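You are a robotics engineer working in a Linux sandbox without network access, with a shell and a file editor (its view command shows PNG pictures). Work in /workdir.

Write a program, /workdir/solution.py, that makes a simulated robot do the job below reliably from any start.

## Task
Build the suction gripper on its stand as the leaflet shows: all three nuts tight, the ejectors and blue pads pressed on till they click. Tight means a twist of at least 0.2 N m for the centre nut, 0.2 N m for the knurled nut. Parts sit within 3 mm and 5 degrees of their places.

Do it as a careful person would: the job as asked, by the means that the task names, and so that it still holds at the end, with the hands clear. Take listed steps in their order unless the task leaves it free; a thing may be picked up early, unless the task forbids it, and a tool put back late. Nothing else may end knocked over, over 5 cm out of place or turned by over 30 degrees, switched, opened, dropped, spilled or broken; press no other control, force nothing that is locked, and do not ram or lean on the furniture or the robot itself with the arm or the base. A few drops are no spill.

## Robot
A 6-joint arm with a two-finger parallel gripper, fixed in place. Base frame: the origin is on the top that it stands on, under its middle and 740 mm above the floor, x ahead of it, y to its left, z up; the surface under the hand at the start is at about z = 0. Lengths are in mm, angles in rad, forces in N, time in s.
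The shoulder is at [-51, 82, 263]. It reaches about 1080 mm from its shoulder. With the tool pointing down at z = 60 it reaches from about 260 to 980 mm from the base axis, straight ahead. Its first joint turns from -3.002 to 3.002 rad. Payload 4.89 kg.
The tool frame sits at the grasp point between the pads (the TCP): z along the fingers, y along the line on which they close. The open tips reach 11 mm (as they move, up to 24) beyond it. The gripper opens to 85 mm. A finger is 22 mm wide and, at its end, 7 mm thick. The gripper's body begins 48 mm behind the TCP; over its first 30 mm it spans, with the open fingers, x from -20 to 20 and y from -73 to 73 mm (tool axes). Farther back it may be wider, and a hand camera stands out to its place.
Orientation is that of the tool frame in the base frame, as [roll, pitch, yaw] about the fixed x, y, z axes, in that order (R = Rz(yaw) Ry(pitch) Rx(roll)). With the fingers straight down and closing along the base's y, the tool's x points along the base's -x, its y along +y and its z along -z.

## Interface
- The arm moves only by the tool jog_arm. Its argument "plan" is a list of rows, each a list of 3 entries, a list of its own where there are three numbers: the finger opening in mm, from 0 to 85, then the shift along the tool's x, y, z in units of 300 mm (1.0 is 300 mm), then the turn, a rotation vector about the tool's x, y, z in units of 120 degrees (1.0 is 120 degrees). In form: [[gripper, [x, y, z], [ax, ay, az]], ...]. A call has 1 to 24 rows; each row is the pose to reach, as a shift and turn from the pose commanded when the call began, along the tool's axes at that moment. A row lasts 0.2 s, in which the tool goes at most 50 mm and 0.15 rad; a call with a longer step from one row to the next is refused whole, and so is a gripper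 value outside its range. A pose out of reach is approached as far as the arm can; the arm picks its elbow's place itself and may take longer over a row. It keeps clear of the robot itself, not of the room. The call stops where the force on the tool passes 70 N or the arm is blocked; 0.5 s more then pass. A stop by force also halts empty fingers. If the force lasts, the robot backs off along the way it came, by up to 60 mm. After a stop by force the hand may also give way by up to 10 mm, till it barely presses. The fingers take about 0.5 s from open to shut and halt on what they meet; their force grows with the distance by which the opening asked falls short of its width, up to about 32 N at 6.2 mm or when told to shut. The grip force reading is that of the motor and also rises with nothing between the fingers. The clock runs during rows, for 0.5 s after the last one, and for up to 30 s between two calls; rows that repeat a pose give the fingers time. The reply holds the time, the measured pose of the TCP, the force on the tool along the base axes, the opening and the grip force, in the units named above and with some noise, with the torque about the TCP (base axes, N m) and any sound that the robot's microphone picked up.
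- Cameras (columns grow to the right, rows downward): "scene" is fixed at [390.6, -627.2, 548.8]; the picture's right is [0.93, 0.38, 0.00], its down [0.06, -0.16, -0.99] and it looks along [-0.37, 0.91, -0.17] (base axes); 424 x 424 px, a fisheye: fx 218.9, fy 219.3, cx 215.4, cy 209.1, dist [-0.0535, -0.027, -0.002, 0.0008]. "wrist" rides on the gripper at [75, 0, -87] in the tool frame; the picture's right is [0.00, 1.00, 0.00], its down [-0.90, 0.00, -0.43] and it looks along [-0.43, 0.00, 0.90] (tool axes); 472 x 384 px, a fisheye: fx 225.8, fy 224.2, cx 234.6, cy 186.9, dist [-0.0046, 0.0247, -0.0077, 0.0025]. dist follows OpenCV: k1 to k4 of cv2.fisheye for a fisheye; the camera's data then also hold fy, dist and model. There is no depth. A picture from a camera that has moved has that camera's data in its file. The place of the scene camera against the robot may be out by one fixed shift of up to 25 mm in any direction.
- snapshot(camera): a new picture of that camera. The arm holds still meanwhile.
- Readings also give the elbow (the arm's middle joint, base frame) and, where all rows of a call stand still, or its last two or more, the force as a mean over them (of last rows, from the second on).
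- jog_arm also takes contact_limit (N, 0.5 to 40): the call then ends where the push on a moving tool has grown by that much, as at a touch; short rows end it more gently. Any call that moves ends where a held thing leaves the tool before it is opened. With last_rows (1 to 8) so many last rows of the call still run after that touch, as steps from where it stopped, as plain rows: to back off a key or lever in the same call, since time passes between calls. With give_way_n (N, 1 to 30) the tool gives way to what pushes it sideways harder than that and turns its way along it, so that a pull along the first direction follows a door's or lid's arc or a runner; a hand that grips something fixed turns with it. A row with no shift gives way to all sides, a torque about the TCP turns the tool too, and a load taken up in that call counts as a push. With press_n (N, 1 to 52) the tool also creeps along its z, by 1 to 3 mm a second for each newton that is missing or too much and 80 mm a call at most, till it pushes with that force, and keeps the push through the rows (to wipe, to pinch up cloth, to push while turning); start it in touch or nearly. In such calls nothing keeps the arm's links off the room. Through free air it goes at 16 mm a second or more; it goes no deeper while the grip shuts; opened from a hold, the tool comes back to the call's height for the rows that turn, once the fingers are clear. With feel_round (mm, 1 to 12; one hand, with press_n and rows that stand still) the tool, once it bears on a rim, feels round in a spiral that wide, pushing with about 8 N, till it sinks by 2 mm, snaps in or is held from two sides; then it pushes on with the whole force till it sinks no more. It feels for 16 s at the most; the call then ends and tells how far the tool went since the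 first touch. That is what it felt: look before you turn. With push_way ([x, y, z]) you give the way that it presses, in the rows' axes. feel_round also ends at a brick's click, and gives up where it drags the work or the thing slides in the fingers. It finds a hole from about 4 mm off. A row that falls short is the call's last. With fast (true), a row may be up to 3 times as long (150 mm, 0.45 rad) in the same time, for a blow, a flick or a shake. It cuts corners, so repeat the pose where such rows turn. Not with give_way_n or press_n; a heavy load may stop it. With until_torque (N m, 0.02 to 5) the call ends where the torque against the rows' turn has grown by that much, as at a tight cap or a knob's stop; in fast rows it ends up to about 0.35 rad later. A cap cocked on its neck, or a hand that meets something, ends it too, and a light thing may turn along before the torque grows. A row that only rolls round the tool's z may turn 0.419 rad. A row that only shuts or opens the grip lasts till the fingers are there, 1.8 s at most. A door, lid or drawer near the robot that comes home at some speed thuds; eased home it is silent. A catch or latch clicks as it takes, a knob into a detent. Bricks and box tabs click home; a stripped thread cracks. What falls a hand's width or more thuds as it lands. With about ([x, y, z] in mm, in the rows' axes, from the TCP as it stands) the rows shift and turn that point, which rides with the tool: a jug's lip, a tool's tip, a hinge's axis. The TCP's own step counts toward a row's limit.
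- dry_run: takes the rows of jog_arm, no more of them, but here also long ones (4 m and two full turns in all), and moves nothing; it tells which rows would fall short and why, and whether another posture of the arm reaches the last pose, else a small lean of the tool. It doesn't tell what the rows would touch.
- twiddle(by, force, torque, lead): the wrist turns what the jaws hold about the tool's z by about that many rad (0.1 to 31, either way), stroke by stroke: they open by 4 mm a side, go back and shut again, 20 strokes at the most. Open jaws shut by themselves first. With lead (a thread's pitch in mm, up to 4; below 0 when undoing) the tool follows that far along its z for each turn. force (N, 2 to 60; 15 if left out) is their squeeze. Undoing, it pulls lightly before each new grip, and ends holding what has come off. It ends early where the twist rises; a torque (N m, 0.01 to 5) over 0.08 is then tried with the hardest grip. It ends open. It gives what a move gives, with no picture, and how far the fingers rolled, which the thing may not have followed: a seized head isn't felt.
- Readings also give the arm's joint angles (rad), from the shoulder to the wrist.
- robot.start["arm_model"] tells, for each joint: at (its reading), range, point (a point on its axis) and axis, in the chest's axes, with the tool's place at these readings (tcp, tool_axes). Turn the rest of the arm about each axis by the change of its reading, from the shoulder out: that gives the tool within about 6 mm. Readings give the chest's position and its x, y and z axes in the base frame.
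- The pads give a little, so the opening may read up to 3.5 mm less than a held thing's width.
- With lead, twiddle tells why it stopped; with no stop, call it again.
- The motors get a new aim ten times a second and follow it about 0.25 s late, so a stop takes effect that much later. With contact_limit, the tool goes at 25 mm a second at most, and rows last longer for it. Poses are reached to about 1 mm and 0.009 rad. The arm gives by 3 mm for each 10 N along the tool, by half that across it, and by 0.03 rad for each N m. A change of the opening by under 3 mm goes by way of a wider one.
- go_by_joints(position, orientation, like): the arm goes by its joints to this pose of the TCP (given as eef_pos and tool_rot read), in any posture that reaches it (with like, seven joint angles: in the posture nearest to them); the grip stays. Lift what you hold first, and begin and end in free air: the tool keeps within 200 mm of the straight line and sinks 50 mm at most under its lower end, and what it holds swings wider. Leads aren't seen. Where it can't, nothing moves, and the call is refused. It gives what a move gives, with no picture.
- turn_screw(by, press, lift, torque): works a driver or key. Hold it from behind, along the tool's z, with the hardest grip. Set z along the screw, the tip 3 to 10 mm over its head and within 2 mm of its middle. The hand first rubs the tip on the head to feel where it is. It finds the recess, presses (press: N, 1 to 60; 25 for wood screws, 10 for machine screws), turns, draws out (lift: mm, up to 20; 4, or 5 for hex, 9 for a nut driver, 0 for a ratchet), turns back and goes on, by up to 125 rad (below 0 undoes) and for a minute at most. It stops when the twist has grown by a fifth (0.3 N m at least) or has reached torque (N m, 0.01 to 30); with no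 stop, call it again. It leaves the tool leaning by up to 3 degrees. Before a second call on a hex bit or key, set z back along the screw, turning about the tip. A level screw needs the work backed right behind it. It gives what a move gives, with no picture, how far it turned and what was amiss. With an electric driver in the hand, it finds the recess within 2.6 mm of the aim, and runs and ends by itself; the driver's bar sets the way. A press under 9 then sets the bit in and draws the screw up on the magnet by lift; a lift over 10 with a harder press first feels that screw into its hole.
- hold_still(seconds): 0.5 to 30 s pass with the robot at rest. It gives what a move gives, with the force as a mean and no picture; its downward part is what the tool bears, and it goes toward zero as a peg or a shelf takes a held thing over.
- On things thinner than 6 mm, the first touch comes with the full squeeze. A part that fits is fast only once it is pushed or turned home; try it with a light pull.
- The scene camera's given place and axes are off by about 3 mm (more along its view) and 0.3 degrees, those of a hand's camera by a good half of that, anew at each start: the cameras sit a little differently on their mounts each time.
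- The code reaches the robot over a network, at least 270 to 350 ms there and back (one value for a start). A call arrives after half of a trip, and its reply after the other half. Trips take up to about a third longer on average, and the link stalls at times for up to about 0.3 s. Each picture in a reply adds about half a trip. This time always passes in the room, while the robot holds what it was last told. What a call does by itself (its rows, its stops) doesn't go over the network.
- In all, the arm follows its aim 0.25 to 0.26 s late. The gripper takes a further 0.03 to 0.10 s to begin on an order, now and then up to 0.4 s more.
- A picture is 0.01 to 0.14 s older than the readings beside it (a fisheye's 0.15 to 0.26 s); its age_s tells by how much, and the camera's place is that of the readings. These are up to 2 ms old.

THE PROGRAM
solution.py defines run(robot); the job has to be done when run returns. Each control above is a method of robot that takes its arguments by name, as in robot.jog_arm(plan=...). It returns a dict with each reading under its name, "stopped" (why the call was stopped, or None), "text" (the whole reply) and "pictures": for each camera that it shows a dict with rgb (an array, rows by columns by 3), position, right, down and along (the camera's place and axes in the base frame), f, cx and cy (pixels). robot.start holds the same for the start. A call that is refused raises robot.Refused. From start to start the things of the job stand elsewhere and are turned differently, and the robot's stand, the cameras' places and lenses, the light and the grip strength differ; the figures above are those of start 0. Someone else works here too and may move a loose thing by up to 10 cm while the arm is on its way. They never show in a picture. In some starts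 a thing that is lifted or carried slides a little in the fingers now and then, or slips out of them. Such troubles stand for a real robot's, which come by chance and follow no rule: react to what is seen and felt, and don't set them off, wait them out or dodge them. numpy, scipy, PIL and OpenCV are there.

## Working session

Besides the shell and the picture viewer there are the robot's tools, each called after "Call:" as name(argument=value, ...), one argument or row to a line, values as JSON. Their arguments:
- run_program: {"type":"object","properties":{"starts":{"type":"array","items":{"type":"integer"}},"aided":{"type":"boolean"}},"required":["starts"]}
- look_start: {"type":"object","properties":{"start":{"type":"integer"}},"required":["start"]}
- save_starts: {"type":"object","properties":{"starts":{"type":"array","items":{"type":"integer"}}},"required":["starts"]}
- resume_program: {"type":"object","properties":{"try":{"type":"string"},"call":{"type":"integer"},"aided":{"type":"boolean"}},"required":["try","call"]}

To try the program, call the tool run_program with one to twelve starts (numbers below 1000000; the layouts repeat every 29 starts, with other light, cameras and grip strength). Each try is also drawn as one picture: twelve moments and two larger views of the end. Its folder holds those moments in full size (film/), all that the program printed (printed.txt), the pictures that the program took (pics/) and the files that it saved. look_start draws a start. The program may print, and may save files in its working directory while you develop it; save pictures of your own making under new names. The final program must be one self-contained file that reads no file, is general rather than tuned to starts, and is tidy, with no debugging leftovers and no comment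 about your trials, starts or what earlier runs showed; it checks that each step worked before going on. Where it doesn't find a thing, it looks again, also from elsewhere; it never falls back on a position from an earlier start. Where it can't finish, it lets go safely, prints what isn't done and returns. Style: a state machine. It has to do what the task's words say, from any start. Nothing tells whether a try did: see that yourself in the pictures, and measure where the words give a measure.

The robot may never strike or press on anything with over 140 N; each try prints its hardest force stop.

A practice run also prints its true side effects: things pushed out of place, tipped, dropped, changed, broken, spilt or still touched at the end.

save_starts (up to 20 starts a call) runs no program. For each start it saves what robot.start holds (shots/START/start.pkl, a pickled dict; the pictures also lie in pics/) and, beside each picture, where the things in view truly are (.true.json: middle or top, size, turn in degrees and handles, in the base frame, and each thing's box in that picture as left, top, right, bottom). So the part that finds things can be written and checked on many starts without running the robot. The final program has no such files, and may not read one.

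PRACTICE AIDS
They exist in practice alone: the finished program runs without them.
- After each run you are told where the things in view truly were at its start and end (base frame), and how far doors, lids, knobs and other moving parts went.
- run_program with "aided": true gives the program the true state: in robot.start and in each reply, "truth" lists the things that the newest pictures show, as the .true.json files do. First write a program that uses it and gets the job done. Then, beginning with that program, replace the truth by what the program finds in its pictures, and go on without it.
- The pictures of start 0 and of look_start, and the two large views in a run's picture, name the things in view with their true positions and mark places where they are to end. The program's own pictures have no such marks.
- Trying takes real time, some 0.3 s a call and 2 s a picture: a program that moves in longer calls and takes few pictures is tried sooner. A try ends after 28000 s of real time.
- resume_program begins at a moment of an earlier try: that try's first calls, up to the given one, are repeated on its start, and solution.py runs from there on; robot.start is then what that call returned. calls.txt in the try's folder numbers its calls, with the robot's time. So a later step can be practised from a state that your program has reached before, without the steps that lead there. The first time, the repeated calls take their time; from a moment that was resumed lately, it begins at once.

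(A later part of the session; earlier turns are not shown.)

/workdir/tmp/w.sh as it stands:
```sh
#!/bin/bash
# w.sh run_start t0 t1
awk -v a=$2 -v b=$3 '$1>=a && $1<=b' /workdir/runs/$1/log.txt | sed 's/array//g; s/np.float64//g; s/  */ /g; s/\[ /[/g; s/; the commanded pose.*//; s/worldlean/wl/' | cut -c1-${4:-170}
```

```bash
cd /workdir && cat dev/p5_parts.py dev/p7_grasp.py
```

```text
# ----------------------------------------------------------------- the parts

SIDES = (-1, 1)
STEEP, TOPPLED, UPSIDE_DOWN = 0.72, 1.0, 2.2
DOWELS, DECK = 19.0, 86.0
BEAM_STUDS, EJECTOR_SEATS, POSTS = 122.0, 64.0, list(itertools.product((-17.0, 17.0), (-51.0, 51.0)))


def drilled(shape, top):
    for (z, face), (x, radius) in itertools.product(((top, 1), (0.2, -1)), ((0, 4.1), (DOWELS, 3.1), (-DOWELS, 3.1))):
        shape.ring(z, radius, HOLE, x, face=face)
    return shape


def slab(half_x, half_y, height, rods):
    shape = Shape([block(half_x, half_y, 0, height)], rods).rim(height - 0.2, half_x, half_y, PALE, wall=height - 0.2)
    return drilled(shape.silhouette(PALE, [0], (-1.0, GRAZING)), height - 0.2)


def stand_shape():
    shape = Shape([block(70, 55, 0, 10)], [(0, 0, 10, 40, 27), (0, 0, 40, 50, 31), (0, 0, 50, 97, 3.9)]
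                  + [(s * DOWELS, 0, 50, 81, 3) for s in SIDES])
    shape.rim(8.5, 69.8, 54.9, DARK, wall=8.5).ring(50, 30.9, LIGHT, wall=10).flank(53, 93, 3.8, ANY)
    for s in SIDES:
        shape.flank(53, 78, 2.9, ANY, s * DOWELS)
        shape.ring(11.5, 4.6, LIGHT, s * 57, -42).ring(11.5, 4.6, LIGHT, s * 57, 42)
    return shape


def beam_shape():
    studs = [(s * BEAM_STUDS, 0, 12, 35, 3.9) for s in SIDES]
    dowels = [(s * BEAM_STUDS + t * DOWELS, 0, 12, 19, 2.9) for s in SIDES for t in SIDES]
    pins = [(s * EJECTOR_SEATS + t * 10, 0, 12, 20, 2.4) for s in SIDES for t in SIDES]
    shape = slab(150, 20, 12, studs + dowels + pins)
    for x, *_ in pins:
        shape.flank(13, 18, 2.35, GOLD, x).ring(19, 2.2, GOLD, x, wall=7)
    return shape


def plate_shape():
    rods = [(x, y, *piece) for x, y in POSTS
            for piece in ((8, 12, 7.5), (12, 31, 4.8), (31, 33, 5.9), (33, 42, 2.8))]
    shape = slab(28, 62, 8, rods)
    for x, y in POSTS:
        shape.ring(32.8, 5.85, GOLD, x, y, wall=2).flank(36, 40, 2.8, GOLD, x, y)
    return shape


def ejector_shape():
    shape = Shape([block(18.6, 8.7, 0.1, 23.8)], [(0, 0, 24, 35.5, 6)] + [(s * 13, 0, 24, 29, 4.6) for s in SIDES])
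    shape.silhouette(DARK, [0]).ring(35, 6, (1, 0, 0), wall=11).flank(26, 33, 6, (1, 0, 0))
    return shape.ring(29, 4.6, BLUE, -13).ring(29, 4.6, BLUE, 13)


STAND, BEAM, PLATE, EJECTOR = stand_shape(), beam_shape(), plate_shape(), ejector_shape()
ADAPTER = drilled(Shape(rods=[(0, 0, 0.2, 19.4, 27.4)]).silhouette(RED, [0]).ring(19.4, 27.4, (0.8, -0.4, -0.1)), 19.8)
CENTRE_NUT = Shape(rods=[(0, 0, 5.2, 14, 13.8), (0, 0, 0, 5.2, 7.8)])
CENTRE_NUT.ring(14, 13.7, ANY).ring(14, 4.2, ANY).silhouette(ANY, [0, 1], (-0.5, 0.5))
CENTRE_NUT.ring(5.2, 13.7, ANY, face=-1).ring(0, 4.2, HOLE, face=-1).ring(0, 7.8, ANY, wall=5.2, face=-1)
KNURLED_NUT = Shape(rods=[(0, 0, 5.3, 13.9, 13.7), (0, 0, 0, 5.3, 7.7)]).silhouette(DARK, [0, 1])
KNURLED_NUT.ring(13.9, 4.35, FAINT_HOLE).ring(0, 4.35, FAINT_HOLE, face=-1)
PAD = Shape(rods=[(0, 0, 0, 9, 6.4), (0, 0, 10.3, 11.3, 9.2), (0, 0, 19.3, 20.2, 10.1), (0, 0, 9, 19.3, 7)])
PAD.silhouette(DEEP_BLUE, [0, 1, 2])


def tray_shape(half_x, half_y, height, boxes):
    shape = Shape([block(half_x, half_y, 0, height), *boxes]).rim(height, half_x, half_y, DARK, wall=height)
    for sx, sy in itertools.product(SIDES, SIDES):
        shape.ring(height + 0.7, 2.9, LIGHT, sx * (half_x - 7), sy * (half_y - 7.3))
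    return shape


PLATE_RACK = tray_shape(100, 62, 4, [block(87, 4, 4, 16, y=s * 40) for s in SIDES])
BEAM_REST = tray_shape(99.7, 30, 4, [block(4, 26, 4, 16, x=s * 80) for s in SIDES])
PAD_TRAY = tray_shape(109.4, 54.7, 8, [block(2.2, 2.2, 8, 13, x, s * 30) for x in (-78, -26, 26, 78) for s in SIDES])


def lying(height, lift, roll=0.0, pitch=0.0, turns=1, period=2 * PI):
    """Poses of a thing that is rolled and pitched about the point at that height
    on its axis, with this point at lift above the mat, in so many turns."""
    return [level((0, 0, lift), period * i / turns) @ spin(y=pitch) @ spin(x=roll) @ shift(z=-height)
            for i in range(turns)]


@dataclasses.dataclass(eq=False)
class Kind:
    """A sort of thing: how it is found, held and put on."""
    name: str
    shape: Shape
    paint: str                          # it shows as a patch of this paint,
    half: tuple                         # of this half size,
    height: float                       # this high over the mat
    count: int = 1
    faintest: float = 0.3               # the least score of such a patch
    glints: bool = False                # whether it is small and shows some white, however it lies
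    usual: tuple = (np.eye(4),)         # poses that it lies in, about
    odd: tuple = ()                     # the same when it has toppled
    leans: bool = False                 # whether it is flat and may lie aslant on other things
    symmetry: int = 2                   # turns in which it is the same; many if it is round
    faces: tuple = ()                   # (turn, width) of each way to close the fingers on its sides
    waist: float = 0.0                  # height of the middle of those faces
    depths: tuple = ()                  # how far the tips may go past the waist, best first
    offsets: tuple = (0,)               # how far off its middle it may be held
    joint: str = "rests"                # rests, screws or snaps
    entry: float = 0.0                  # height over its seat at which it meets the pins

    def holds(self, T):
        """For each way to close the fingers on it as it lies: the frame of the finger tips, and the width."""
        waist, top = self.waist * (0.77 if tilt_of(T) > UPSIDE_DOWN else 1), self.shape.solid.high[2]
        sides = [(spin(z=face) @ shift(z=waist) @ FLIP, width) for face, width in self.faces]
        if self.leans:
            edges = [spin(z=face) @ shift(0, s * (10 - width / 2), self.waist) @ spin(x=-s * PI / 2)
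                     for face, width in self.faces for s in SIDES]
            return sides + [(frame, 2 * self.waist) for frame in edges]
        return sides + [(shift(z=top / 2) @ spin(x=s * PI / 2), top) for s in SIDES if self.odd]

    def patches(self):
        """Paint, half size and height of the patches by which it shows, and whether they lie beside
        all known parts.  A flat part on its long edge shows a narrow one."""
        edge = tuple(half if half == max(self.half) else self.waist for half in self.half)
        yield self.paint, self.half, self.height, False
        if self.leans:
            yield self.paint, edge, 2 * min(self.half), False
        if self.glints:
            yield "white", (10, 10), 18, True

    def settled(self, T):
        """How it lies on the mat once it has been let go at T."""
        if not self.leans or tilt_of(T) > 1.3:
            return T
        points = at(T, self.shape.skin)
        foot = points[points[:, 2] < points[:, 2].min() + 0.5].mean(0)
        T = pose(foot, turn(unit(np.cross(T[:3, 2], UP)) * tilt_of(T))) @ shift(*-foot) @ T
        return level(T[:3, 3] * (1, 1, 0), yaw_of(T))

    @property
    def spread(self):
        return np.array([15, 15, 12, 0.3, 0.3, 0.3] if self.leans else [15, 15, FIXED, FIXED, FIXED, 0.3])


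def all_round(width):
    return tuple((i * PI / 12, width) for i in range(24))


def slants(height, table):
    return [T for lift, roll, pitch in table for T in lying(height, lift, roll, pitch)]


STANDS = Kind("stand", STAND, "plain", (70, 55), 12)
TRAYS = [Kind("plate rack", PLATE_RACK, "grey", (100, 62), 5), Kind("pad tray", PAD_TRAY, "grey", (109, 55), 8),
         Kind("beam rest", BEAM_REST, "plain", (100, 30), 5)]
ADAPTERS = Kind("flange adapter", ADAPTER, "red", (27, 27), 19, faintest=0.15,
                usual=lying(0, 0, turns=10, period=PI), odd=lying(10, 27.5, roll=PI / 2, turns=30),
                faces=all_round(55.5), waist=10, depths=(6, 2, -3), entry=47)
BEAMS = Kind("cross beam", BEAM, "white", (150, 20), 22, leans=True,
             usual=slants(12, [(12, 0, 0), (28, 0, 0), (25, 0, 0.1), (25, 0, -0.1),
                               (24, 0.3, 0), (24, -0.3, 0), (24, 0.6, 0), (24, -0.6, 0)]),
             odd=lying(6, 20, roll=PI / 2, turns=2) + lying(6, 20, roll=2.18, turns=2),
             faces=((0, 40), (PI, 40)), waist=6, depths=(4, 2.5, 1, -0.5, -2),
             offsets=(0, 10, -10, 20, -20, 32, -32), entry=27)
PLATES = Kind("pad plate", PLATE, "white", (28, 62), 14, count=2, leans=True,
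              usual=slants(8, [(8, 0, 0), (22, 0, 0), (18, 0.2, 0), (18, -0.2, 0), (18, 0, 0.3), (18, 0, -0.3)]),
              odd=lying(42, 0, roll=PI) + lying(4, 28, pitch=PI / 2, turns=2) + lying(4, 28, pitch=1.77, turns=2),
              faces=((PI / 2, 56), (-PI / 2, 56)), waist=4, depths=(2.5, 1, -0.5),
              offsets=(0, 10, -10, 20, -20, 32, -32, 44, -44), entry=23)
NUT = dict(odd=lying(14, 0, roll=PI) + lying(9.6, 13.8, roll=PI / 2, turns=24) + lying(9.6, 12.3, roll=0.72, turns=12),
           symmetry=12, faces=all_round(27.6), waist=9.6, depths=(6.5, 4.5, 2.5, 0.5, -1.5),
           offsets=(0, 4, -4, 8, -8), joint="screws", entry=15)
CENTRE_NUTS = Kind("centre nut", CENTRE_NUT, "white", (13, 13), 14, faintest=0.12, glints=True, **NUT)
KNURLED_NUTS = Kind("knurled nut", KNURLED_NUT, "black", (13, 13), 11, count=2, faintest=0.2, **NUT)
EJECTORS = Kind("ejector", EJECTOR, "navy", (16, 16), 29, count=2, faintest=0.08, glints=True,
                usual=lying(0, 0, turns=8, period=PI),
                odd=lying(14, 9, roll=PI / 2, turns=30) + lying(14, 19, pitch=PI / 2, turns=24),
                faces=((0, 18), (PI, 18), (PI / 2, 37.6), (-PI / 2, 37.6)), waist=13, depths=(7, 4, 1, -3),
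                offsets=(0, 5, -5, 10, -10), joint="snaps", entry=8)
PADS = Kind("pad", PAD, "blue", (10, 10), 20, count=8, symmetry=12,
            odd=lying(20.7, 0, roll=PI) + lying(11.3, 9.3, roll=1.28, turns=18) + lying(11.3, 9.7, roll=1.53, turns=18),
            faces=all_round(20), waist=15, depths=(9, 6.5, 4, 1.5), offsets=(0, 4, -4, 8, -8), joint="snaps", entry=8)
FINDING_ORDER = [BEAMS, PLATES, *TRAYS, ADAPTERS, PADS, EJECTORS, KNURLED_NUTS, CENTRE_NUTS]


class Seat:
    """The place of one part, on the stand or on a part in an earlier seat."""

    def __init__(self, kind, base, x, y, z):
        self.kind, self.base, self.offset = kind, base, shift(x, y, z)
        self.part, self.done, self.flipped = None, False, False
        self.setbacks = self.checked = self.moves = self.sweeps = 0

    @property
    def goal(self):
        return self.base.T @ self.offset

    @property
    def T(self):
        return self.goal if self.part is None else self.part.T

    def lined_up(self, T):
        off = gap(self.goal, T)
        return np.linalg.norm(off[:2]) < 2.5 and np.linalg.norm(off[3:5]) < 0.2


def leaflet_order(stand):
    beam = Seat(BEAMS, stand, 0, 0, 70)
    plates = [Seat(PLATES, beam, s * BEAM_STUDS, 0, 12) for s in SIDES]
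    return [Seat(ADAPTERS, stand, 0, 0, 50), beam, Seat(CENTRE_NUTS, stand, 0, 0, 82), *plates,
            *[Seat(KNURLED_NUTS, beam, s * BEAM_STUDS, 0, 20) for s in SIDES],
            *[Seat(EJECTORS, beam, s * EJECTOR_SEATS, 0, 12) for s in SIDES],
            *[Seat(PADS, plate, x, y, 34) for plate in plates for x, y in POSTS]]


# -------------------------------------------------------------------- grasps

FITS = ((0.0, 6.0, 3.0), (0.5, 4.0, 1.5), (1.6, 2.5, 0.3))     # cost, gap beside the part, growth of the fingers
TRAVEL_ROOM, DRAG_BACK = 11.0, 36
REGRASP_COST, TOPPLED_COST, FLIP_COST = 3.0, 7.0, 0.7


@dataclasses.dataclass
class Grasp:
    """tool is the tool's pose in the part's frame.  A square grasp is along the part's axis.
    After any other the part is set down, turned in one of the rests."""
    tool: np.ndarray
    width: float
    opening: float
    square: bool
    cost: float
    flipped: bool
    rests: list
    back: float = 0.0
    way_out: tuple = ()


def grasp_options(kind, T):
    """All grasps of a part that lies at T, as (cost, numbers), cheapest first."""
    options, (deep, *_, shallow) = [], kind.depths
    leeway = 22 if kind.leans else 5 * (kind.joint != "screws")
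    for hold, (frame, width) in enumerate(kind.holds(T)):
        up = (T @ frame)[2, :3]
        if abs(up[1]) > (0.8 if kind.leans else 0.35):
            continue
        plumb, sideways = np.arctan2(-up[0], -up[2]), hold < len(kind.faces)
        rolls = (0, 0.2, -0.2, 0.4, -0.4) if kind.leans and sideways and tilt_of(T) < TOPPLED else (0,)
        leans = [0.0] + [wrap(plumb + 0.17 * i) for i in range(-8, 9) if abs(wrap(plumb + 0.17 * i)) > 0.08]
        for lean, roll, depth, offset in itertools.product(leans, rolls, kind.depths, kind.offsets):
            square, slant = sideways and lean == roll == 0 and abs(offset) <= leeway, abs(wrap(lean - plumb))
            cost = (REGRASP_COST * (not square) + slant + 0.6 * abs(lean) * (sideways or kind.leans) + 5 * abs(roll)
                    + 1.8 * (deep - depth) / (deep - shallow) + 2.5 * (depth == shallow)
                    + 2 * abs(offset) / max(max(kind.offsets), 1) + 0.3 * (width > kind.faces[0][1]))
            if slant < 1.4:
                options.append((cost, hold, lean, roll, depth, offset, square))
    return sorted(options)


def headroom(tool, width):
    """How high the lowest point of the hand is over the mat."""
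    wrist = (at(tool, WRIST_SPHERES[:, :3])[:, 2] - WRIST_SPHERES[:, 3]).min() - 7
    return min(wrist, at(tool, gripper_points(round(width)))[:, 2].min())


def ways_to_rest(kind, T, frame, sideways):
    """Groups of turns in which a part taken from T may be set down, each with its cost, best first.
    A flat part is let go at a slant from which it falls flat, a small one is righted a quarter
    turn at a time, and what can't be righted is moved as it lies."""
    as_it_lies, toppled = [pose(R=T[:3, :3])], tilt_of(T) > TOPPLED
    if kind.leans:
        axis = 1.05 * frame[:3, 1] if sideways else 0.7 * frame[:3, 0]
        yield 0.0, [np.eye(4)]
        yield 1.0, [pose(R=turn(s * axis)) for s in SIDES] if toppled else as_it_lies
    elif sideways:
        pitches = (0.0,) if tilt_of(T) < UPSIDE_DOWN else (PI / 2, -PI / 2)
        yield 0.0, [spin(y=pitch) @ pose(R=(FLIP @ inverse(frame))[:3, :3]) for pitch in pitches]
    if toppled:
        yield TOPPLED_COST, as_it_lies


def resting_poses(kind, rests, width, held):
    """Of these turns, those in which the held part can be set down, as poses over the origin.
    Where the tips reach the mat first it falls the last bit, which has to be little if it is to stand."""
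    poses = [shift(z=-lowest(kind, T)) @ T for T in rests]
    return [T for T in poses if headroom(T @ inverse(held), width) > (-1.7 if kind.leans or tilt_of(T) < 0.1 else -4.5)]


def failures_at(T, shunned):
    return sum(apart(S, T) < 15 and np.linalg.norm(gap(S, T)[3:]) < 0.4 for S in shunned)


class Grasper:
    """Chooses how to take a part, where to put it aside and how to hold it over its seat."""

    def __init__(self, planner, bench, hand):
        self.planner, self.bench, self.hand = planner, bench, hand

    def best(self, part, things, seat=None, shunned=(), limit=np.inf):
        """The cheapest grasp that clears the things; a square one has to suit the seat as well."""
        kind, arm, holds = part.kind, self.planner.arm, part.kind.holds(part.T)
        in_reach, best = {}, None
        for cost, hold, lean, roll, depth, offset, square in grasp_options(kind, part.T):
            if cost >= limit:
                break
            if not in_reach.get((hold, lean, roll), True):
                continue
            frame, width = holds[hold]
            depth += width / 2 * abs(np.sin(roll))
            width = width * np.cos(roll) + 2 * kind.waist * abs(np.sin(roll))
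            tool = frame @ shift(offset * kind.leans) @ spin(y=lean) @ spin(x=roll) \
                @ shift(offset * (not kind.leans), 0, depth - tip_reach(width))
            T, held = part.T @ tool, inverse(tool)
            if headroom(T, width) < 1.0:
                continue
            for extra, turns in ways_to_rest(kind, part.T, frame, hold < len(kind.faces)):
                if rests := resting_poses(kind, turns, width, held):
                    square, cost = square and not extra, cost + extra
                    break
            else:
                rests = []
            if cost >= limit or not (square or rests):
                continue
            if (hold, lean, roll) not in in_reach:
                in_reach[hold, lean, roll] = all(self.planner.free(T @ shift(z=z), np.zeros((0, 3)), things, -14)
                                                 for z in (0, -45))
            q = arm.joints(T) if in_reach[hold, lean, roll] else None
            if q is None:
                continue
            cost += 0.06 * abs(q[5]) + 2.0 * failures_at(T, shunned)
            for cramp, space, grow in FITS:
                grasp = Grasp(tool, width, round(width + 2 * space), square, cost + cramp, arm.flipped, rests)
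                if grasp.cost < limit and self.reachable(part, grasp, grow, things) \
                        and self.in_sight(part, grasp, things):
                    if square and seat is not None and self.seating(seat, width, held) is None:
                        grasp.square, grasp.cost = False, grasp.cost + REGRASP_COST
                    if (grasp.square or rests) and grasp.cost < limit:
                        best, limit = grasp, grasp.cost
                    break
        return best

    def reachable(self, part, grasp, grow, things):
        """Whether the fingers get to the part and out again with it; notes the ways in the grasp."""
        free, T = self.planner.free, part.T @ grasp.tool
        opened, closed = gripper_points(grasp.opening, grow), gripper_points(round(grasp.width), grow)
        near = [t for t in things + [part] if apart(t.T, T) < t.shape.solid.radius + 130]
        if any(t.room(at(T, opened), cap=1.0) < 1.0 for t in near) \
                or not free(T, opened, things + [part], 1.0) or not free(T, closed, things, 1.0):
            return False
        for grasp.back in range(12, 150, 12):
            hover = T @ shift(z=-grasp.back)
            if not free(hover, opened, things + [part], 1.0):
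                return False
            if grasp.back > 40 and free(hover, opened, things + [part], TRAVEL_ROOM):
                break
        load = at(inverse(grasp.tool), part.shape.skin)
        least = np.minimum([t.room(at(T, load)) for t in things], 0.5) - 0.8
        points = np.vstack([gripper_points(round(grasp.width)), load])
        for rise, way in ((0, UP), (0, -T[:3, 2]), (8, unit(-T[:3, 2] * (1, 1, 0.2)))):
            first = shift(z=rise) @ T
            for distance in (3, 7, *range(12, 170, 12)):
                last = shift(*distance * way) @ first
                if not free(last, points, things, least):
                    break
                if distance > 20 and free(last, points, things, TRAVEL_ROOM):
                    grasp.way_out = [inverse(T) @ P for P in (first, last)[rise == 0:]]
                    return True
        return False

    def in_sight(self, part, grasp, things):
        """Whether the camera sees most of the part from where the hand sets out for it."""
        eye = (part.T @ grasp.tool @ shift(z=-grasp.back) @ self.hand.mount)[:3, 3]
        near = blockers(t for t in things if t.kind and apart(t.T, part.T) < 300)
        return hidden_share(at(part.T, part.shape.skin[::7]), eye, near) <= 0.5

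    def seating(self, seat, width, held):
        """The turn of the seat's goal at which the hand can put the held part there, or None."""
        things, options = self.bench.obstacles(self.bench.loose), []
        for i in range(seat.kind.symmetry):
            goal = seat.goal @ spin(z=2 * PI * i / seat.kind.symmetry)
            q = self.planner.arm.joints(goal @ inverse(held))
            if q is not None:
                options.append((abs(q[5]), i, goal))
        for grow, least in ((3.0, 0.5), (1.0, 0.0)):
            points = np.vstack([gripper_points(round(width) + extra, grow) for extra in (0, 8)])
            for _, _, goal in sorted(options):
                if all(self.planner.free(shift(z=rise) @ goal @ inverse(held), points, things, least)
                       for rise in (0, 20, 45, 75)):
                    return goal
        return None

    def needs_flip(self, seat):
        """Whether the seat is in reach only with the wrist flipped."""
        kind, reached = seat.kind, []
        frame, width = kind.holds(seat.goal)[0]
        tool = frame @ shift(z=kind.depths[0] - tip_reach(width))
        for flipped in (False, True):
            with self.planner.arm.posture(flipped):
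                reached.append(self.seating(seat, width, inverse(tool)) is not None)
        return reached == [False, True]

    def free_spot(self, part, grasp, held, ghosts, shunned, flipped):
        """A pose on the bare mat at which the held part can be left, and taken up again in that posture."""
        bench, kind, roll = self.bench, part.kind, self.hand.reply["joint angles"][6]
        things = bench.obstacles([part])
        xs, ys = (np.arange(45 - size / 2, size / 2 - 44, 20) for size in (MAT_LENGTH, MAT_DEPTH))
        spots = at(bench.mat, np.stack([*np.meshgrid(xs, ys), np.zeros((len(ys), len(xs)))], -1).reshape(-1, 3))
        radii = self.planner.arm.radius(spots)
        spots = spots[(radii > 340) & (radii < (560 if flipped or self.planner.arm.flipped else 800))]
        spots = spots[np.argsort(np.linalg.norm(spots - part.T[:3, 3], axis=1) - 2 * np.minimum(bench.inset(spots), 150)
                                 + 0.5 * np.linalg.norm(spots - bench.fixtures[0].T[:3, 3], axis=1))]
        above = [spots + z * UP for z in (3, 75)]
        clear = np.min([t.shape.solid.distances(at(inverse(t.T), points)).min(0)
                        for t in things[1:] + ghosts for points in above], axis=0)
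        opened = gripper_points(round(grasp.width) + 12, 2.0)
        for room in (34, 22, 12):
            for spot in spots[clear > room + min(kind.half)]:
                if any(np.linalg.norm(spot - S[:3, 3]) < 50 for S in shunned):
                    continue
                options = []
                for rest, i in itertools.product(resting_poses(kind, grasp.rests, grasp.width, held), range(18)):
                    T = level(spot, yaw_of(bench.mat) + i * PI / 9) @ rest
                    q = self.planner.arm.joints(T @ inverse(held))
                    if q is not None:
                        options.append((abs(q[5] - roll) + 3 * abs(q[4] - PI / 2), len(options), T))
                for _, _, T in sorted(options):
                    lying_there, tool = Thing(kind.shape, kind.settled(T), kind), T @ inverse(held)
                    outline = np.vstack([at(P, kind.shape.skin) for P in (T, lying_there.T)])
                    if bench.inset(outline).min() < 25 or any(t.room(outline) < room for t in things[1:] + ghosts):
                        continue
                    if not all(self.planner.free(P, opened, things[1:], 4.0) for P in
                               (tool, shift(z=40) @ tool, tool @ shift(z=-30), tool @ shift(z=-60))):
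                        continue
                    with self.planner.arm.posture(flipped):
                        if self.best(lying_there, things + ghosts, limit=1.5 if tilt_of(lying_there.T) < 0.1 else 9):
                            return T
                    break
        return None

    def ways_to_the_open(self, part, things):
        """Level shifts on which the part meets nothing, those first that end clear of tall things and in easy reach."""
        skin, options = at(part.T, part.shape.skin), []
        column = middle_of(part.kind, part.T) + np.outer((25, 50, 75), UP)
        least = [min(t.room(skin), 0.5) - 1.0 for t in things]

        def openness(way):
            room = min(t.room(column + way, cap=90) for t in things if t.shape.solid.high[2] + t.T[2, 3] > 45)
            return room - 0.5 * max(abs(self.planner.arm.radius(column[0] + way) - 570), 180)

        for i in range(12):
            for way in np.outer((1, 2, 3, 4), heading(yaw_of(seed_of(part)) + i * PI / 6)) * (18, 35)[part.kind.leans]:
                moved = skin + way
                if self.bench.inset(moved).min() < min(self.bench.inset(skin).min(), 40) \
                        or any(t.room(moved) < room for t, room in zip(things, least)):
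                    break
                options.append((0.1 * np.linalg.norm(way) - openness(way), len(options), way))
        return [way for cost, _, way in sorted(options) if cost < 15 - openness(0)]

    def rough_grasps(self, part, things):
        """Poses and openings with the part anyhow between the fingers, the most upright first."""
        kind, skin, free = part.kind, at(part.T, part.shape.skin), self.planner.free
        middle, bottom = middle_of(kind, part.T), max(skin[:, 2].min(), 0)
        along = part.T[:3, int(kind.half[1] > kind.half[0])] * max(kind.half)
        places = [middle + share * along for share in ((0, 0.3, -0.3, 0.6, -0.6, 0.9, -0.9) if kind.leans else (0,))]
        turns = [spin(z=i * PI / 12) @ spin(y=lean) @ FLIP @ spin(z=j * PI / 4)
                 for lean in (0, *np.arange(0.3, 1.3, 0.1)) for j in (0, 4, 1, 3, 5, 7)[:6 if lean else 1]
                 for i in range(24)]
        for tips, place, depth, height in itertools.product(turns, places, (4, -3), (2, 7, 13)):
            tips = pose((*(place + depth * tips[:3, 2])[:2], bottom + height + np.abs(tips[2, :2]) @ (11, 22)),
                        tips[:3, :3])
            x, y, z = at(inverse(tips), skin).T
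            y = y[(np.abs(x) < 12) & (z < 0)]
            if len(y) > 7 and 10 < np.ptp(y) < 70:
                opening = round(np.ptp(y)) + 9
                T = tips @ shift(0, (y.min() + y.max()) / 2, -tip_reach(opening - 15))
                if all(free(T @ shift(z=-back), gripper_points(opening, 0.5), things + [part], 1 + back / 30)
                       for back in range(0, DRAG_BACK + 1, 12)):
                    yield T, opening

    def drag(self, part, shunned):
        """A rough grasp and a shift that drags the part into the open, as (pose, opening, shift), or None."""
        things = self.bench.obstacles([part])
        ways, best = self.ways_to_the_open(part, things), None
        grasps = (grasp for grasp in self.rough_grasps(part, things) if not failures_at(grasp[0], shunned))
        for T, opening in itertools.islice(grasps, 60 * bool(ways)):
            for i, way in enumerate(ways):
                poses = between(T, shift(*way) @ T, 8) + [shift(*way) @ T @ shift(z=-DRAG_BACK)]
                if all(self.planner.free(P, gripper_points(opening, 0.5), things, 1.0) for P in poses[::-1]):
                    ways, best = ways[:max(i - 2, 0)], (T, opening, way)
                    break
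        return best
```

```bash
cd /workdir && tmp/w.sh 034_start871 365 445 190 | grep -v "look\|reply" | head -30; echo; tmp/w.sh 034_start879 140 170 | grep -v look| head; echo; tmp/w.sh 034_start874 1160 1180 | grep -v look| head; echo;  tmp/w.sh 034_start886 1205 1520 150| grep -v "look\|settle\|refresh" | head -50
```

```text
 368.4 detect 14 []
 368.4 plan cross beam [409.63 514.87 9.86] tilt 29 aside False ('cost 3.0 sq 1 flip 0 open 45 back 84 wl 29', 'tip', ([-0. , -0. , 6.5])) cpu 0.1
 377.8 refresh True [0.56 -0.95 1.73 -0.67 -0.15 -0.06]
 381.2 settle [0.42 0.63 0.33 -0.01 -0.04 0.02] 3.4 s
 384.7 feel touched [0.22 0.09 -13.69]
 386.8 SAY pick: the fingers met something beside the cross beam
 394.8 detect 2 [('cross beam', ([410.16, 516.31, 9.41]), 29)]
 394.8 plan cross beam [410.16 516.31 9.41] tilt 29 aside False ('cost 3.1 sq 1 flip 0 open 45 back 72 wl 28', 'tip', ([0. , 0. , 6.5])) cpu 0.1
 401.9 refresh True [-0.54 -0.57 1.16 -1.34 0.18 0.01]
 405.2 settle [0.93 0.09 -0.11 0.19 0.21 -0.15] 3.3 s
 408.9 feel touched [-0.2 0.99 -9.58]
 411.4 SAY pick: the fingers met something beside the cross beam
 419.5 detect 2 [('cross beam', ([410.46, 515.58, 9.13]), 29)]
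 419.5 plan cross beam [410.46 515.58 9.13] tilt 29 aside False ('cost 7.0 sq 0 flip 0 open 54 back 48 wl 6', 'tip', ([0. , 3.42, -2.09])) cpu 0.6
 427.9 refresh True [0.39 -0.46 0.56 -1.49 0.3 0.03]
 430.7 settle [0.3 0.08 0.56 -0.18 0.21 0.05] 2.8 s
 434.8 feel [-0.1 -0.07 -0.54]
 436.0 grip 30.5 41.2 [-1.09 -0.16 0.78]
 436.0 hold q 0.95 change [0.82 0.09 -0.83 -0.46 -0.3 -0.19] mid [-0.64 -0.21 14.86] w 41.2
 438.5 feel [-0.3 0.15 0.34]
 444.9 hold q 0.95 change [-0.01 0. 0. -0.08 0.05 -0.02] mid [-0.64 -0.24 14.86] w 41.2

 144.4 plan pad plate [486.66 162.21 7.52] tilt 6 aside True ('cost 1.1 sq 0 flip 0 open 68 back 48 wl 6', 'tip', ([-0. , -20. , 1.5])) cpu 0.2
 153.2 refresh True [0.08 -0. -0.3 0.26 -0.06 0.02]
 153.2 plan pad plate [486.6 162.27 7.22] tilt 6 aside True ('cost 2.0 sq 0 flip 0 open 68 back 48 wl 5', 'tip', ([-0., -20., 3.])) cpu 0.2
 154.9 refresh True [-0.15 -0.06 -0.15 0.01 0.09 0.01]
 157.4 settle [0.22 0.85 0.48 -0. -0.03 0.11] 2.5 s
 161.6 feel [-0.89 0.16 0.03]
 162.8 grip 45.0 56.1 [-0.29 0.1 0.52]
 162.8 hold q 0.95 change [0.16 0.26 -0.73 -0.34 0. 0.07] mid [20.73 -0.4 19.47] w 56.1
 164.4 feel [-0.76 0.21 0.02]
 166.8 reply ['stopped in row 8: the held thing left the tool

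 1164.9 refresh True [-0.23 -0.95 0.51 1.03 -0.14 -0.03]
 1167.5 settle [-0.02 0.45 0.38 -0.11 0.1 0.02] 2.6 s
 1171.7 feel [-0.43 -0.11 -0.12]
 1172.9 grip 45.0 56.0 [0.13 -0.11 0.57]
 1172.9 hold q 0.90 change [1.08 0.08 -0.36 -0.02 -0.04 0.02] mid [-0.64 -0.09 19.26] w 56.0
 1176.1 reply ['stopped in row 5: the held thing left the tool
 1176.1 feel touched [-0.21 0.06 0.58]
 1177.5 SAY pick: the pad plate slipped out of the fingers

 1208.3 built [('cross beam', ([-0.33, -0.14, 0.12, 0.01, 0.05, -0.2 ]))]
 1208.3 SAY the centre nut is on
 1208.3 plan pad plate [306.6 247.73 -0.26] tilt 1 aside False ('cost 0.5 sq 1 flip 0 open 68 back 48 wl 0', 'tip', ([0. , 10. , 1.5])) cpu 0.1
 1224.6 feel [-0.08 0.52 0.04]
 1225.8 grip 45.0 56.0 [-0.13 -0.13 1.36]
 1225.8 hold q 0.85 change [0.46 -0.14 -0.89 -0.28 0.29 0.13] mid [-10.47 0.08 18.08] w 56.0
 1228.3 feel [-0.52 0.1 0.13]
 1231.8 reply ['stopped in row 12: the held thing left the tool
 1233.2 SAY put_on: the pad plate slipped out of the fingers
 1238.9 detect 2 [('pad plate', ([351.74, 188.98, 5.77]), 12)]
 1247.0 detect 2 []
 1247.0 plan pad plate [351.74 188.98 5.77] tilt 12 aside True ('cost 11.0 sq 0 flip 0 open 61 back 48 wl 12', 'tip', ([-0. , -44. , 4.5])) cpu 0.7
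 1259.8 feel [-0.86 -0.07 -0.15]
 1261.8 grip 45.0 56.1 [-0.1 0.26 1.57]
 1261.8 hold q 0.91 change [0.57 -0.04 -0.6 0.06 -0.19 -0.19] mid [44.35 0.21 20.89] w 56.1
 1264.8 feel [0.35 0.55 0.85]
 1274.2 hold q 0.91 change [-0. -0.09 0.01 -0.19 0.02 0.04] mid [44.35 0.2 20.89] w 56.1
 1279.3 feel touched [-0.53 0.21 -3.87]
 1282.2 SAY put the pad plate aside
 1290.9 detect 2 []
 1290.9 plan pad plate [448.31 23.07 -0.7 ] tilt 0 aside False ('cost 0.9 sq 1 flip 0 open 68 back 48 wl 0', 'tip', ([0., -0., 3.])) cpu 0.1
 1307.6 feel [-0.07 -0.23 0.11]
 1308.8 grip 45.0 56.0 [-0.01 -0.15 1. ]
 1308.8 hold q 0.93 change [0.08 -0.06 -0.06 -0.04 -0.01 -0.01] mid [-0.01 0.05 18.73] w 56.0
 1311.1 feel [0.15 -0.44 -0.29]
 1314.1 reply ['stopped in row 10: the held thing left the tool
 1315.5 SAY put_on: the pad plate slipped out of the fingers
 1323.7 detect 2 [('pad plate', ([373.11, 45.88, 29.59]), 102)]
 1337.9 detect 2 []
 1337.9 plan pad plate [373.11 45.88 29.59] tilt 102 aside True ('cost 4.1 sq 0 flip 0 open 20 back 48 wl 11', 'tip', ([-15.5, 0. , 4. ])) cpu 1.5
 1351.8 feel [0.86 -0.65 0.67]
 1353.0 grip -3.0 8.1 [0.31 0.55 0.47]
 1353.0 hold q 0.92 change [0.64 -0.07 0.71 0.61 0.13 0.31] mid [-1.58 0.49 38.39] w 8.1
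 1355.7 reply ['stopped in row 5: the held thing left the tool
 1355.7 feel touched [0.7 0.15 -0.31]
 1356.9 SAY pick: the pad plate slipped out of the fingers
 1364.4 detect 2 [('pad plate', ([373.14, 43.99, 27.75]), 90)]
 1388.0 detect 2 []
 1388.0 plan pad plate [373.14 43.99 27.75] tilt 90 aside True ('cost 4.0 sq 0 flip 0 open 20 back 48 wl 0', 'tip', ([-15.5, 0. , 4. ])) cpu 0.4
 1398.3 feel [-0.11 -0.47 -0.16]
 1399.5 grip -3.0 7.8 [0.16 -0.15 0.26]
 1399.5 hold q 0.99 change [2.26 -0.19 1.51 0.34 0.51 0.22] mid [-2.49 0.43 38.41] w 7.8
 1401.8 feel [-0.16 -0.56 0.24]
 1416.1 hold q 1.00 change [0.61 -0.09 -2.58 -0.4 -0.99 -0.27] mid [-2.39 0.22 41.04] w 7.8
 1421.1 feel touched [0.85 2.56 -3. ]
 1423.9 SAY put the pad plate aside
 1436.5 detect 2 [('pad plate', ([308.28, 247.96, -0.65]), 0)]
 1443.8 detect 2 []
 1443.8 plan pad plate [308.28 247.96 -0.65] tilt 0 aside False ('cost 1.0 sq 1 flip 0 open 68 back 48 wl 0', 'tip', ([0., -0., 3.])) cpu 0.0
 1455.8 feel [-0.01 -1.05 0.15]
```

```bash
cd /workdir && export OMP_NUM_THREADS=1; cat tmp/mc.py; (timeout 560 python3 tmp/gp.py > tmp/gp.out 2>&1 &) ; timeout 500 python3 tmp/mc.py 0 20 flange 2>&1 | cut -c1-170 | tail -22; sleep 20; cut -c1-150 tmp/gp.out | tail -32
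```

```text
exec(open('/workdir/tmp/gp.py').read().split("if __name__")[0])
def fall(kind,T,things,n=500):
    skin=kind.shape.solid.skin(5); com=np.array([0,0,kind.waist+(1.0 if kind is BEAMS else 4.5)]); I=np.linalg.inv(np.eye(3)*((skin-com)**2).sum(1).mean()-(skin-com).T@(skin-com)/len(skin))
    things=[t for t in things if apart(t.T,T)<t.shape.solid.radius+260]
    for it in range(n):
        T=shift(z=-0.6)@T
        for k in range(5):
            P=at(T,skin); worst=(-0.05,None)
            for t in things:
                if t.room(P,cap=0.0)<worst[0]:
                    L=at(inverse(t.T),P); d=t.shape.solid.distances(L).min(0); i=d.argmin()
                    g=np.array([t.shape.solid.distances(np.array([L[i]+e*0.05,L[i]-e*0.05])).min(0)@(1,-1) for e in np.eye(3)]); worst=(d[i],P[i],t.T[:3,:3]@unit(g))
            if worst[1] is None: break
            d,p,nn=worst; c=at(T,com); W=T[:3,:3]@I@T[:3,:3].T; r=np.cross(p-c,nn); lam=-d/(1+r@W@r)
            T=shift(*c+lam*nn)@pose(R=turn(W@r*lam))@shift(*-c)@T
    return T
def trial(seed):
    rnd=np.random.default_rng(seed); r=RUNS[rnd.integers(len(RUNS))]; J=make(W[r]); b=J.bench; H=J.hand
    n=int(rnd.choice([0,1,2,3,4,5,6,7,8,9,11,13,15,16])); kind=J.seats[n].kind
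    if len(sys.argv)>3 and sys.argv[3]!='-':
        n=int(rnd.choice([i for i,s in enumerate(J.seats) if s.kind.name.startswith(sys.argv[3]) and (sys.argv[3]!='pad' or s.kind is PADS)])); kind=J.seats[n].kind
    for s in J.seats[:n]:
        s.done=True; s.part=Thing(s.kind.shape,s.T,s.kind); b.built.append(s.part)
        p=[t for t in b.loose if t.kind is s.kind]
        if p: b.loose.remove(p[0])
    st=b.fixtures[0].T
    b.loose=[t for t in b.loose if t.kind is not kind and (np.abs(at(inverse(st),t.T[:3,3])[:2])>(200,110)).any()]
    for _ in range(500):
        xy=at(st,(*rnd.uniform(-1,1,2)*(190,110),0)) if rnd.random()<0.75 else at(W[r]['L'],(rnd.uniform(-200,200),rnd.uniform(-40,-8),0))
        o=np.eye(4) if not kind.odd or rnd.random()<0.25 else kind.odd[0] if rnd.random()<0.3 else kind.odd[rnd.integers(len(kind.odd))]
        if len(sys.argv)>4: xy=at(b.mat,(rnd.uniform(-300,300),-170,0))
        deck=rnd.random()<0.3 and not kind.leans
        z=b.floor(np.r_[xy[:2],100 if deck else 5])
        T=level((*xy[:2],z),rnd.uniform(0,7))@o; pts=at(T,kind.shape.skin)
        if all(t.room(pts)>(-0.6 if len(sys.argv)<5 or t is b.table else 35) for t in b.obstacles()): break
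    if kind.leans and os.environ.get('FALL'):
        for _ in range(200):
            f=b.fixtures[rnd.choice([0,0,1,2,3])%len(b.fixtures)]; xy=at(f.T,(*rnd.uniform(-1,1,2)*(150,100),0))
            o=np.eye(4) if rnd.random()<0.5 else kind.odd[rnd.integers(len(kind.odd))]
            T=level((*xy[:2],rnd.choice([25,45,130])),rnd.uniform(0,7))@spin(*rnd.normal(size=3)*0.15)@o; pts=at(T,kind.shape.skin)
            if all(t.room(pts)>0 for t in b.obstacles()) and b.inset(pts).min()>10: break
        T=fall(kind,T,b.obstacles())
    part=Thing(kind.shape,T,kind); b.loose.append(part); out=[]; t0=time.process_time()
    tag=f"{seed} {r[9:]} seat{n} {kind.name} at {np.round(at(inverse(st),middle_of(kind,T)))} tilt {np.degrees(tilt_of(T)):.0f}"
    ok=False; J.lane=[]
    for s in J.seats: s.sweeps=1
    for k in range(9):
        try: s=J.choose()
        except Setback as e: out.append('FAIL '+str(e)); break
        if s==J.drag_clear:
            p=J.part; w=J.grasper.drag(p,[])
            if w is None: out.append('NOPUSH %d'%len(J.grasper.ways_to_the_open(p,b.obstacles([p])))); break
            H.opening=H.width=w[1]
            if J.way_to(w[0]@shift(z=-36)) is None: out.append('NOWAY')
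            v=w[2]; p.T=shift(*v)@p.T; p.T=fall(p.kind,p.T,b.obstacles([p])) if p.kind.leans else shift(z=b.floor(middle_of(p.kind,p.T))-lowest(p.kind,p.T))@p.T
            out.append('push %s lean %d'%(np.round(v@st[:3,:3])[:2],180-np.degrees(tilt_of(w[0])))); continue
        g,p=J.grasp,J.part; T=p.T@g.tool; H.opening=H.width=g.opening
        if g.flipped!=J.arm.flipped:
            H.follow=lambda way:setattr(H,'aim',way[-1]); H.swing=lambda T,j:(setattr(H,'aim',T),H.reply.update({'joint angles':[0,0,0,0,0,-1 if g.flipped else 1,0]}))
            J.take_posture(g.flipped)
        if J.way_to(T@shift(z=-g.back)) is None: out.append('NOWAY')
        b.loose.remove(p); J.held=inverse(g.tool); H.aim=T@g.way_out[-1]
        out.append(f"{p.kind.name[:5]}{g.cost:.1f}")
        if g.square: ok=True; break
        spot=J.free_spot(p,g,J.held); p.T=p.kind.settled(spot); b.loose.append(p); H.aim=spot@g.tool@shift(z=-55); J.held=None; out.append('%d>%d'%(180-np.degrees(tilt_of(T)),180-np.degrees(tilt_of(spot@g.tool))))
    print('ok  ' if ok and 'NOWAY' not in out else 'BAD ',tag,out,'cpu %.0f'%(time.process_time()-t0),flush=True)
if __name__=='__main__':
    import multiprocessing as mp
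    with mp.Pool(2) as p: p.map(trial,range(int(sys.argv[1]),int(sys.argv[2])) if sys.argv[1]!='l' else list(map(int,sys.argv[2].split(','))),1)
ok   1 15 seat0 flange adapter at [96.  8. 28.] tilt 90 ['pad3.6', '19>19', 'flang5.1', '48>41', 'flang0.0'] cpu 1
ok   0 25 seat0 flange adapter at [-174. -106.   27.] tilt 90 ['pad p0.2', '10>0', 'eject3.9', '19>19', 'flang5.1', '50>41', 'flang0.0'] cpu 3
ok   3 24 seat0 flange adapter at [114.  18.  10.] tilt 0 ['pad3.5', '19>19', 'flang0.0'] cpu 1
ok   2 25 seat0 flange adapter at [119. -90.  27.] tilt 90 ['pad p0.2', '10>0', 'eject3.9', '19>19', 'flang5.1', '50>41', 'flang0.0'] cpu 2
ok   5 20 seat0 flange adapter at [102. 166.   8.] tilt 0 ['flang0.1'] cpu 0
ok   4 22 seat0 flange adapter at [181. -92.  26.] tilt 90 ['eject3.6', '19>19', 'flang5.1', '32>60', 'flang0.0'] cpu 2
ok   6 14 seat0 flange adapter at [-92. 160.  27.] tilt 90 ['pad p2.5', '17>0', 'pad4.4', '29>29', 'flang10.1', '0>0', 'flang5.1', '32>60', 'flang0.0'] cpu 4
ok   7 28 seat0 flange adapter at [ 57. 164.  27.] tilt 90 ['pad4.3', '29>29', 'flang10.1', '0>0', 'flang5.1', '32>60', 'flang0.0'] cpu 3
ok   8 22 seat0 flange adapter at [-98. -53.   9.] tilt 0 ['eject3.6', '19>19', 'flang0.0'] cpu 1
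ok   9 12 seat0 flange adapter at [ -6. -96.   9.] tilt 0 ['pad3.6', '19>19', 'eject3.3', '9>9', 'flang0.0'] cpu 1
ok   10 23 seat0 flange adapter at [125. -77.  27.] tilt 90 ['pad3.3', '9>9', 'flang5.0', '32>60', 'flang0.0'] cpu 3
ok   11 4 seat0 flange adapter at [  39. -104.    8.] tilt 0 ['pad3.6', '19>19', 'pad3.3', '9>9', 'pad3.5', '19>19', 'eject3.3', '9>9', 'flang0.0'] cpu 3
ok   13 27 seat0 flange adapter at [ 88. 151.   8.] tilt 0 ['flang0.1'] cpu 0
ok   12 19 seat0 flange adapter at [-28. 157.  26.] tilt 90 ['pad3.5', '19>19', 'pad4.7', '38>38', 'pad3.5', '19>19', 'flang5.1', '32>60', 'flang0.0'] cpu 3
ok   14 5 seat0 flange adapter at [77. 79. 27.] tilt 90 ['pad3.3', '9>9', 'pad5.1', '38>38', 'eject3.3', '9>9', 'flang5.0', '32>60', 'flang0.0'] cpu 3
ok   15 28 seat0 flange adapter at [-114.  141.   27.] tilt 90 ['pad4.3', '29>29', 'flang5.1', '32>60', 'flang0.0'] cpu 2
ok   17 22 seat0 flange adapter at [  90. -107.   26.] tilt 90 ['eject3.6', '19>19', 'flang4.5', '59>31', 'flang0.0'] cpu 2
ok   16 17 seat0 flange adapter at [-154.  -33.   27.] tilt 90 ['pad3.3', '9>9', 'eject4.7', '29>29', 'flang10.1', '0>0', 'flang5.1', '32>60', 'flang0.0'] cpu 3
ok   18 27 seat0 flange adapter at [-83. -92.  26.] tilt 90 ['flang4.4', '59>31', 'flang0.0'] cpu 1
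ok   19 18 seat0 flange adapter at [148. 186.  27.] tilt 90 ['pad4.3', '29>29', 'pad3.5', '19>19', 'flang6.7', '50>41', 'flang0.0'] cpu 3
011_start1 cpu 12 rows 461 ['missing flange adapter', 'missing cross beam', 'missing centre nut', 'missing pad plate', 'missing pad plate', 'regrasp e
010_start0 cpu 20 rows 683 ['EARLY pad p1.1', 'EARLY pad3.3', 'EARLY pad0.0', 'EARLY pad0.0', 'EARLY eject4.9', 'FLIP', 'regrasp centr0.0', 'unflip', 
011_start4 cpu 14 rows 597 ['EARLY pad3.6', 'EARLY pad3.3', 'EARLY pad3.5', 'EARLY eject3.3', 'EARLY centr0.0', 'cross1.2', 'eject1.2']
011_start2 cpu 28 rows 621 ['EARLY pad3.3', 'EARLY pad0.0', 'EARLY pad3.3', 'EARLY eject0.1', 'regrasp cross5.1', 'FLIP', 'regrasp centr0.9', 'unflip'
```

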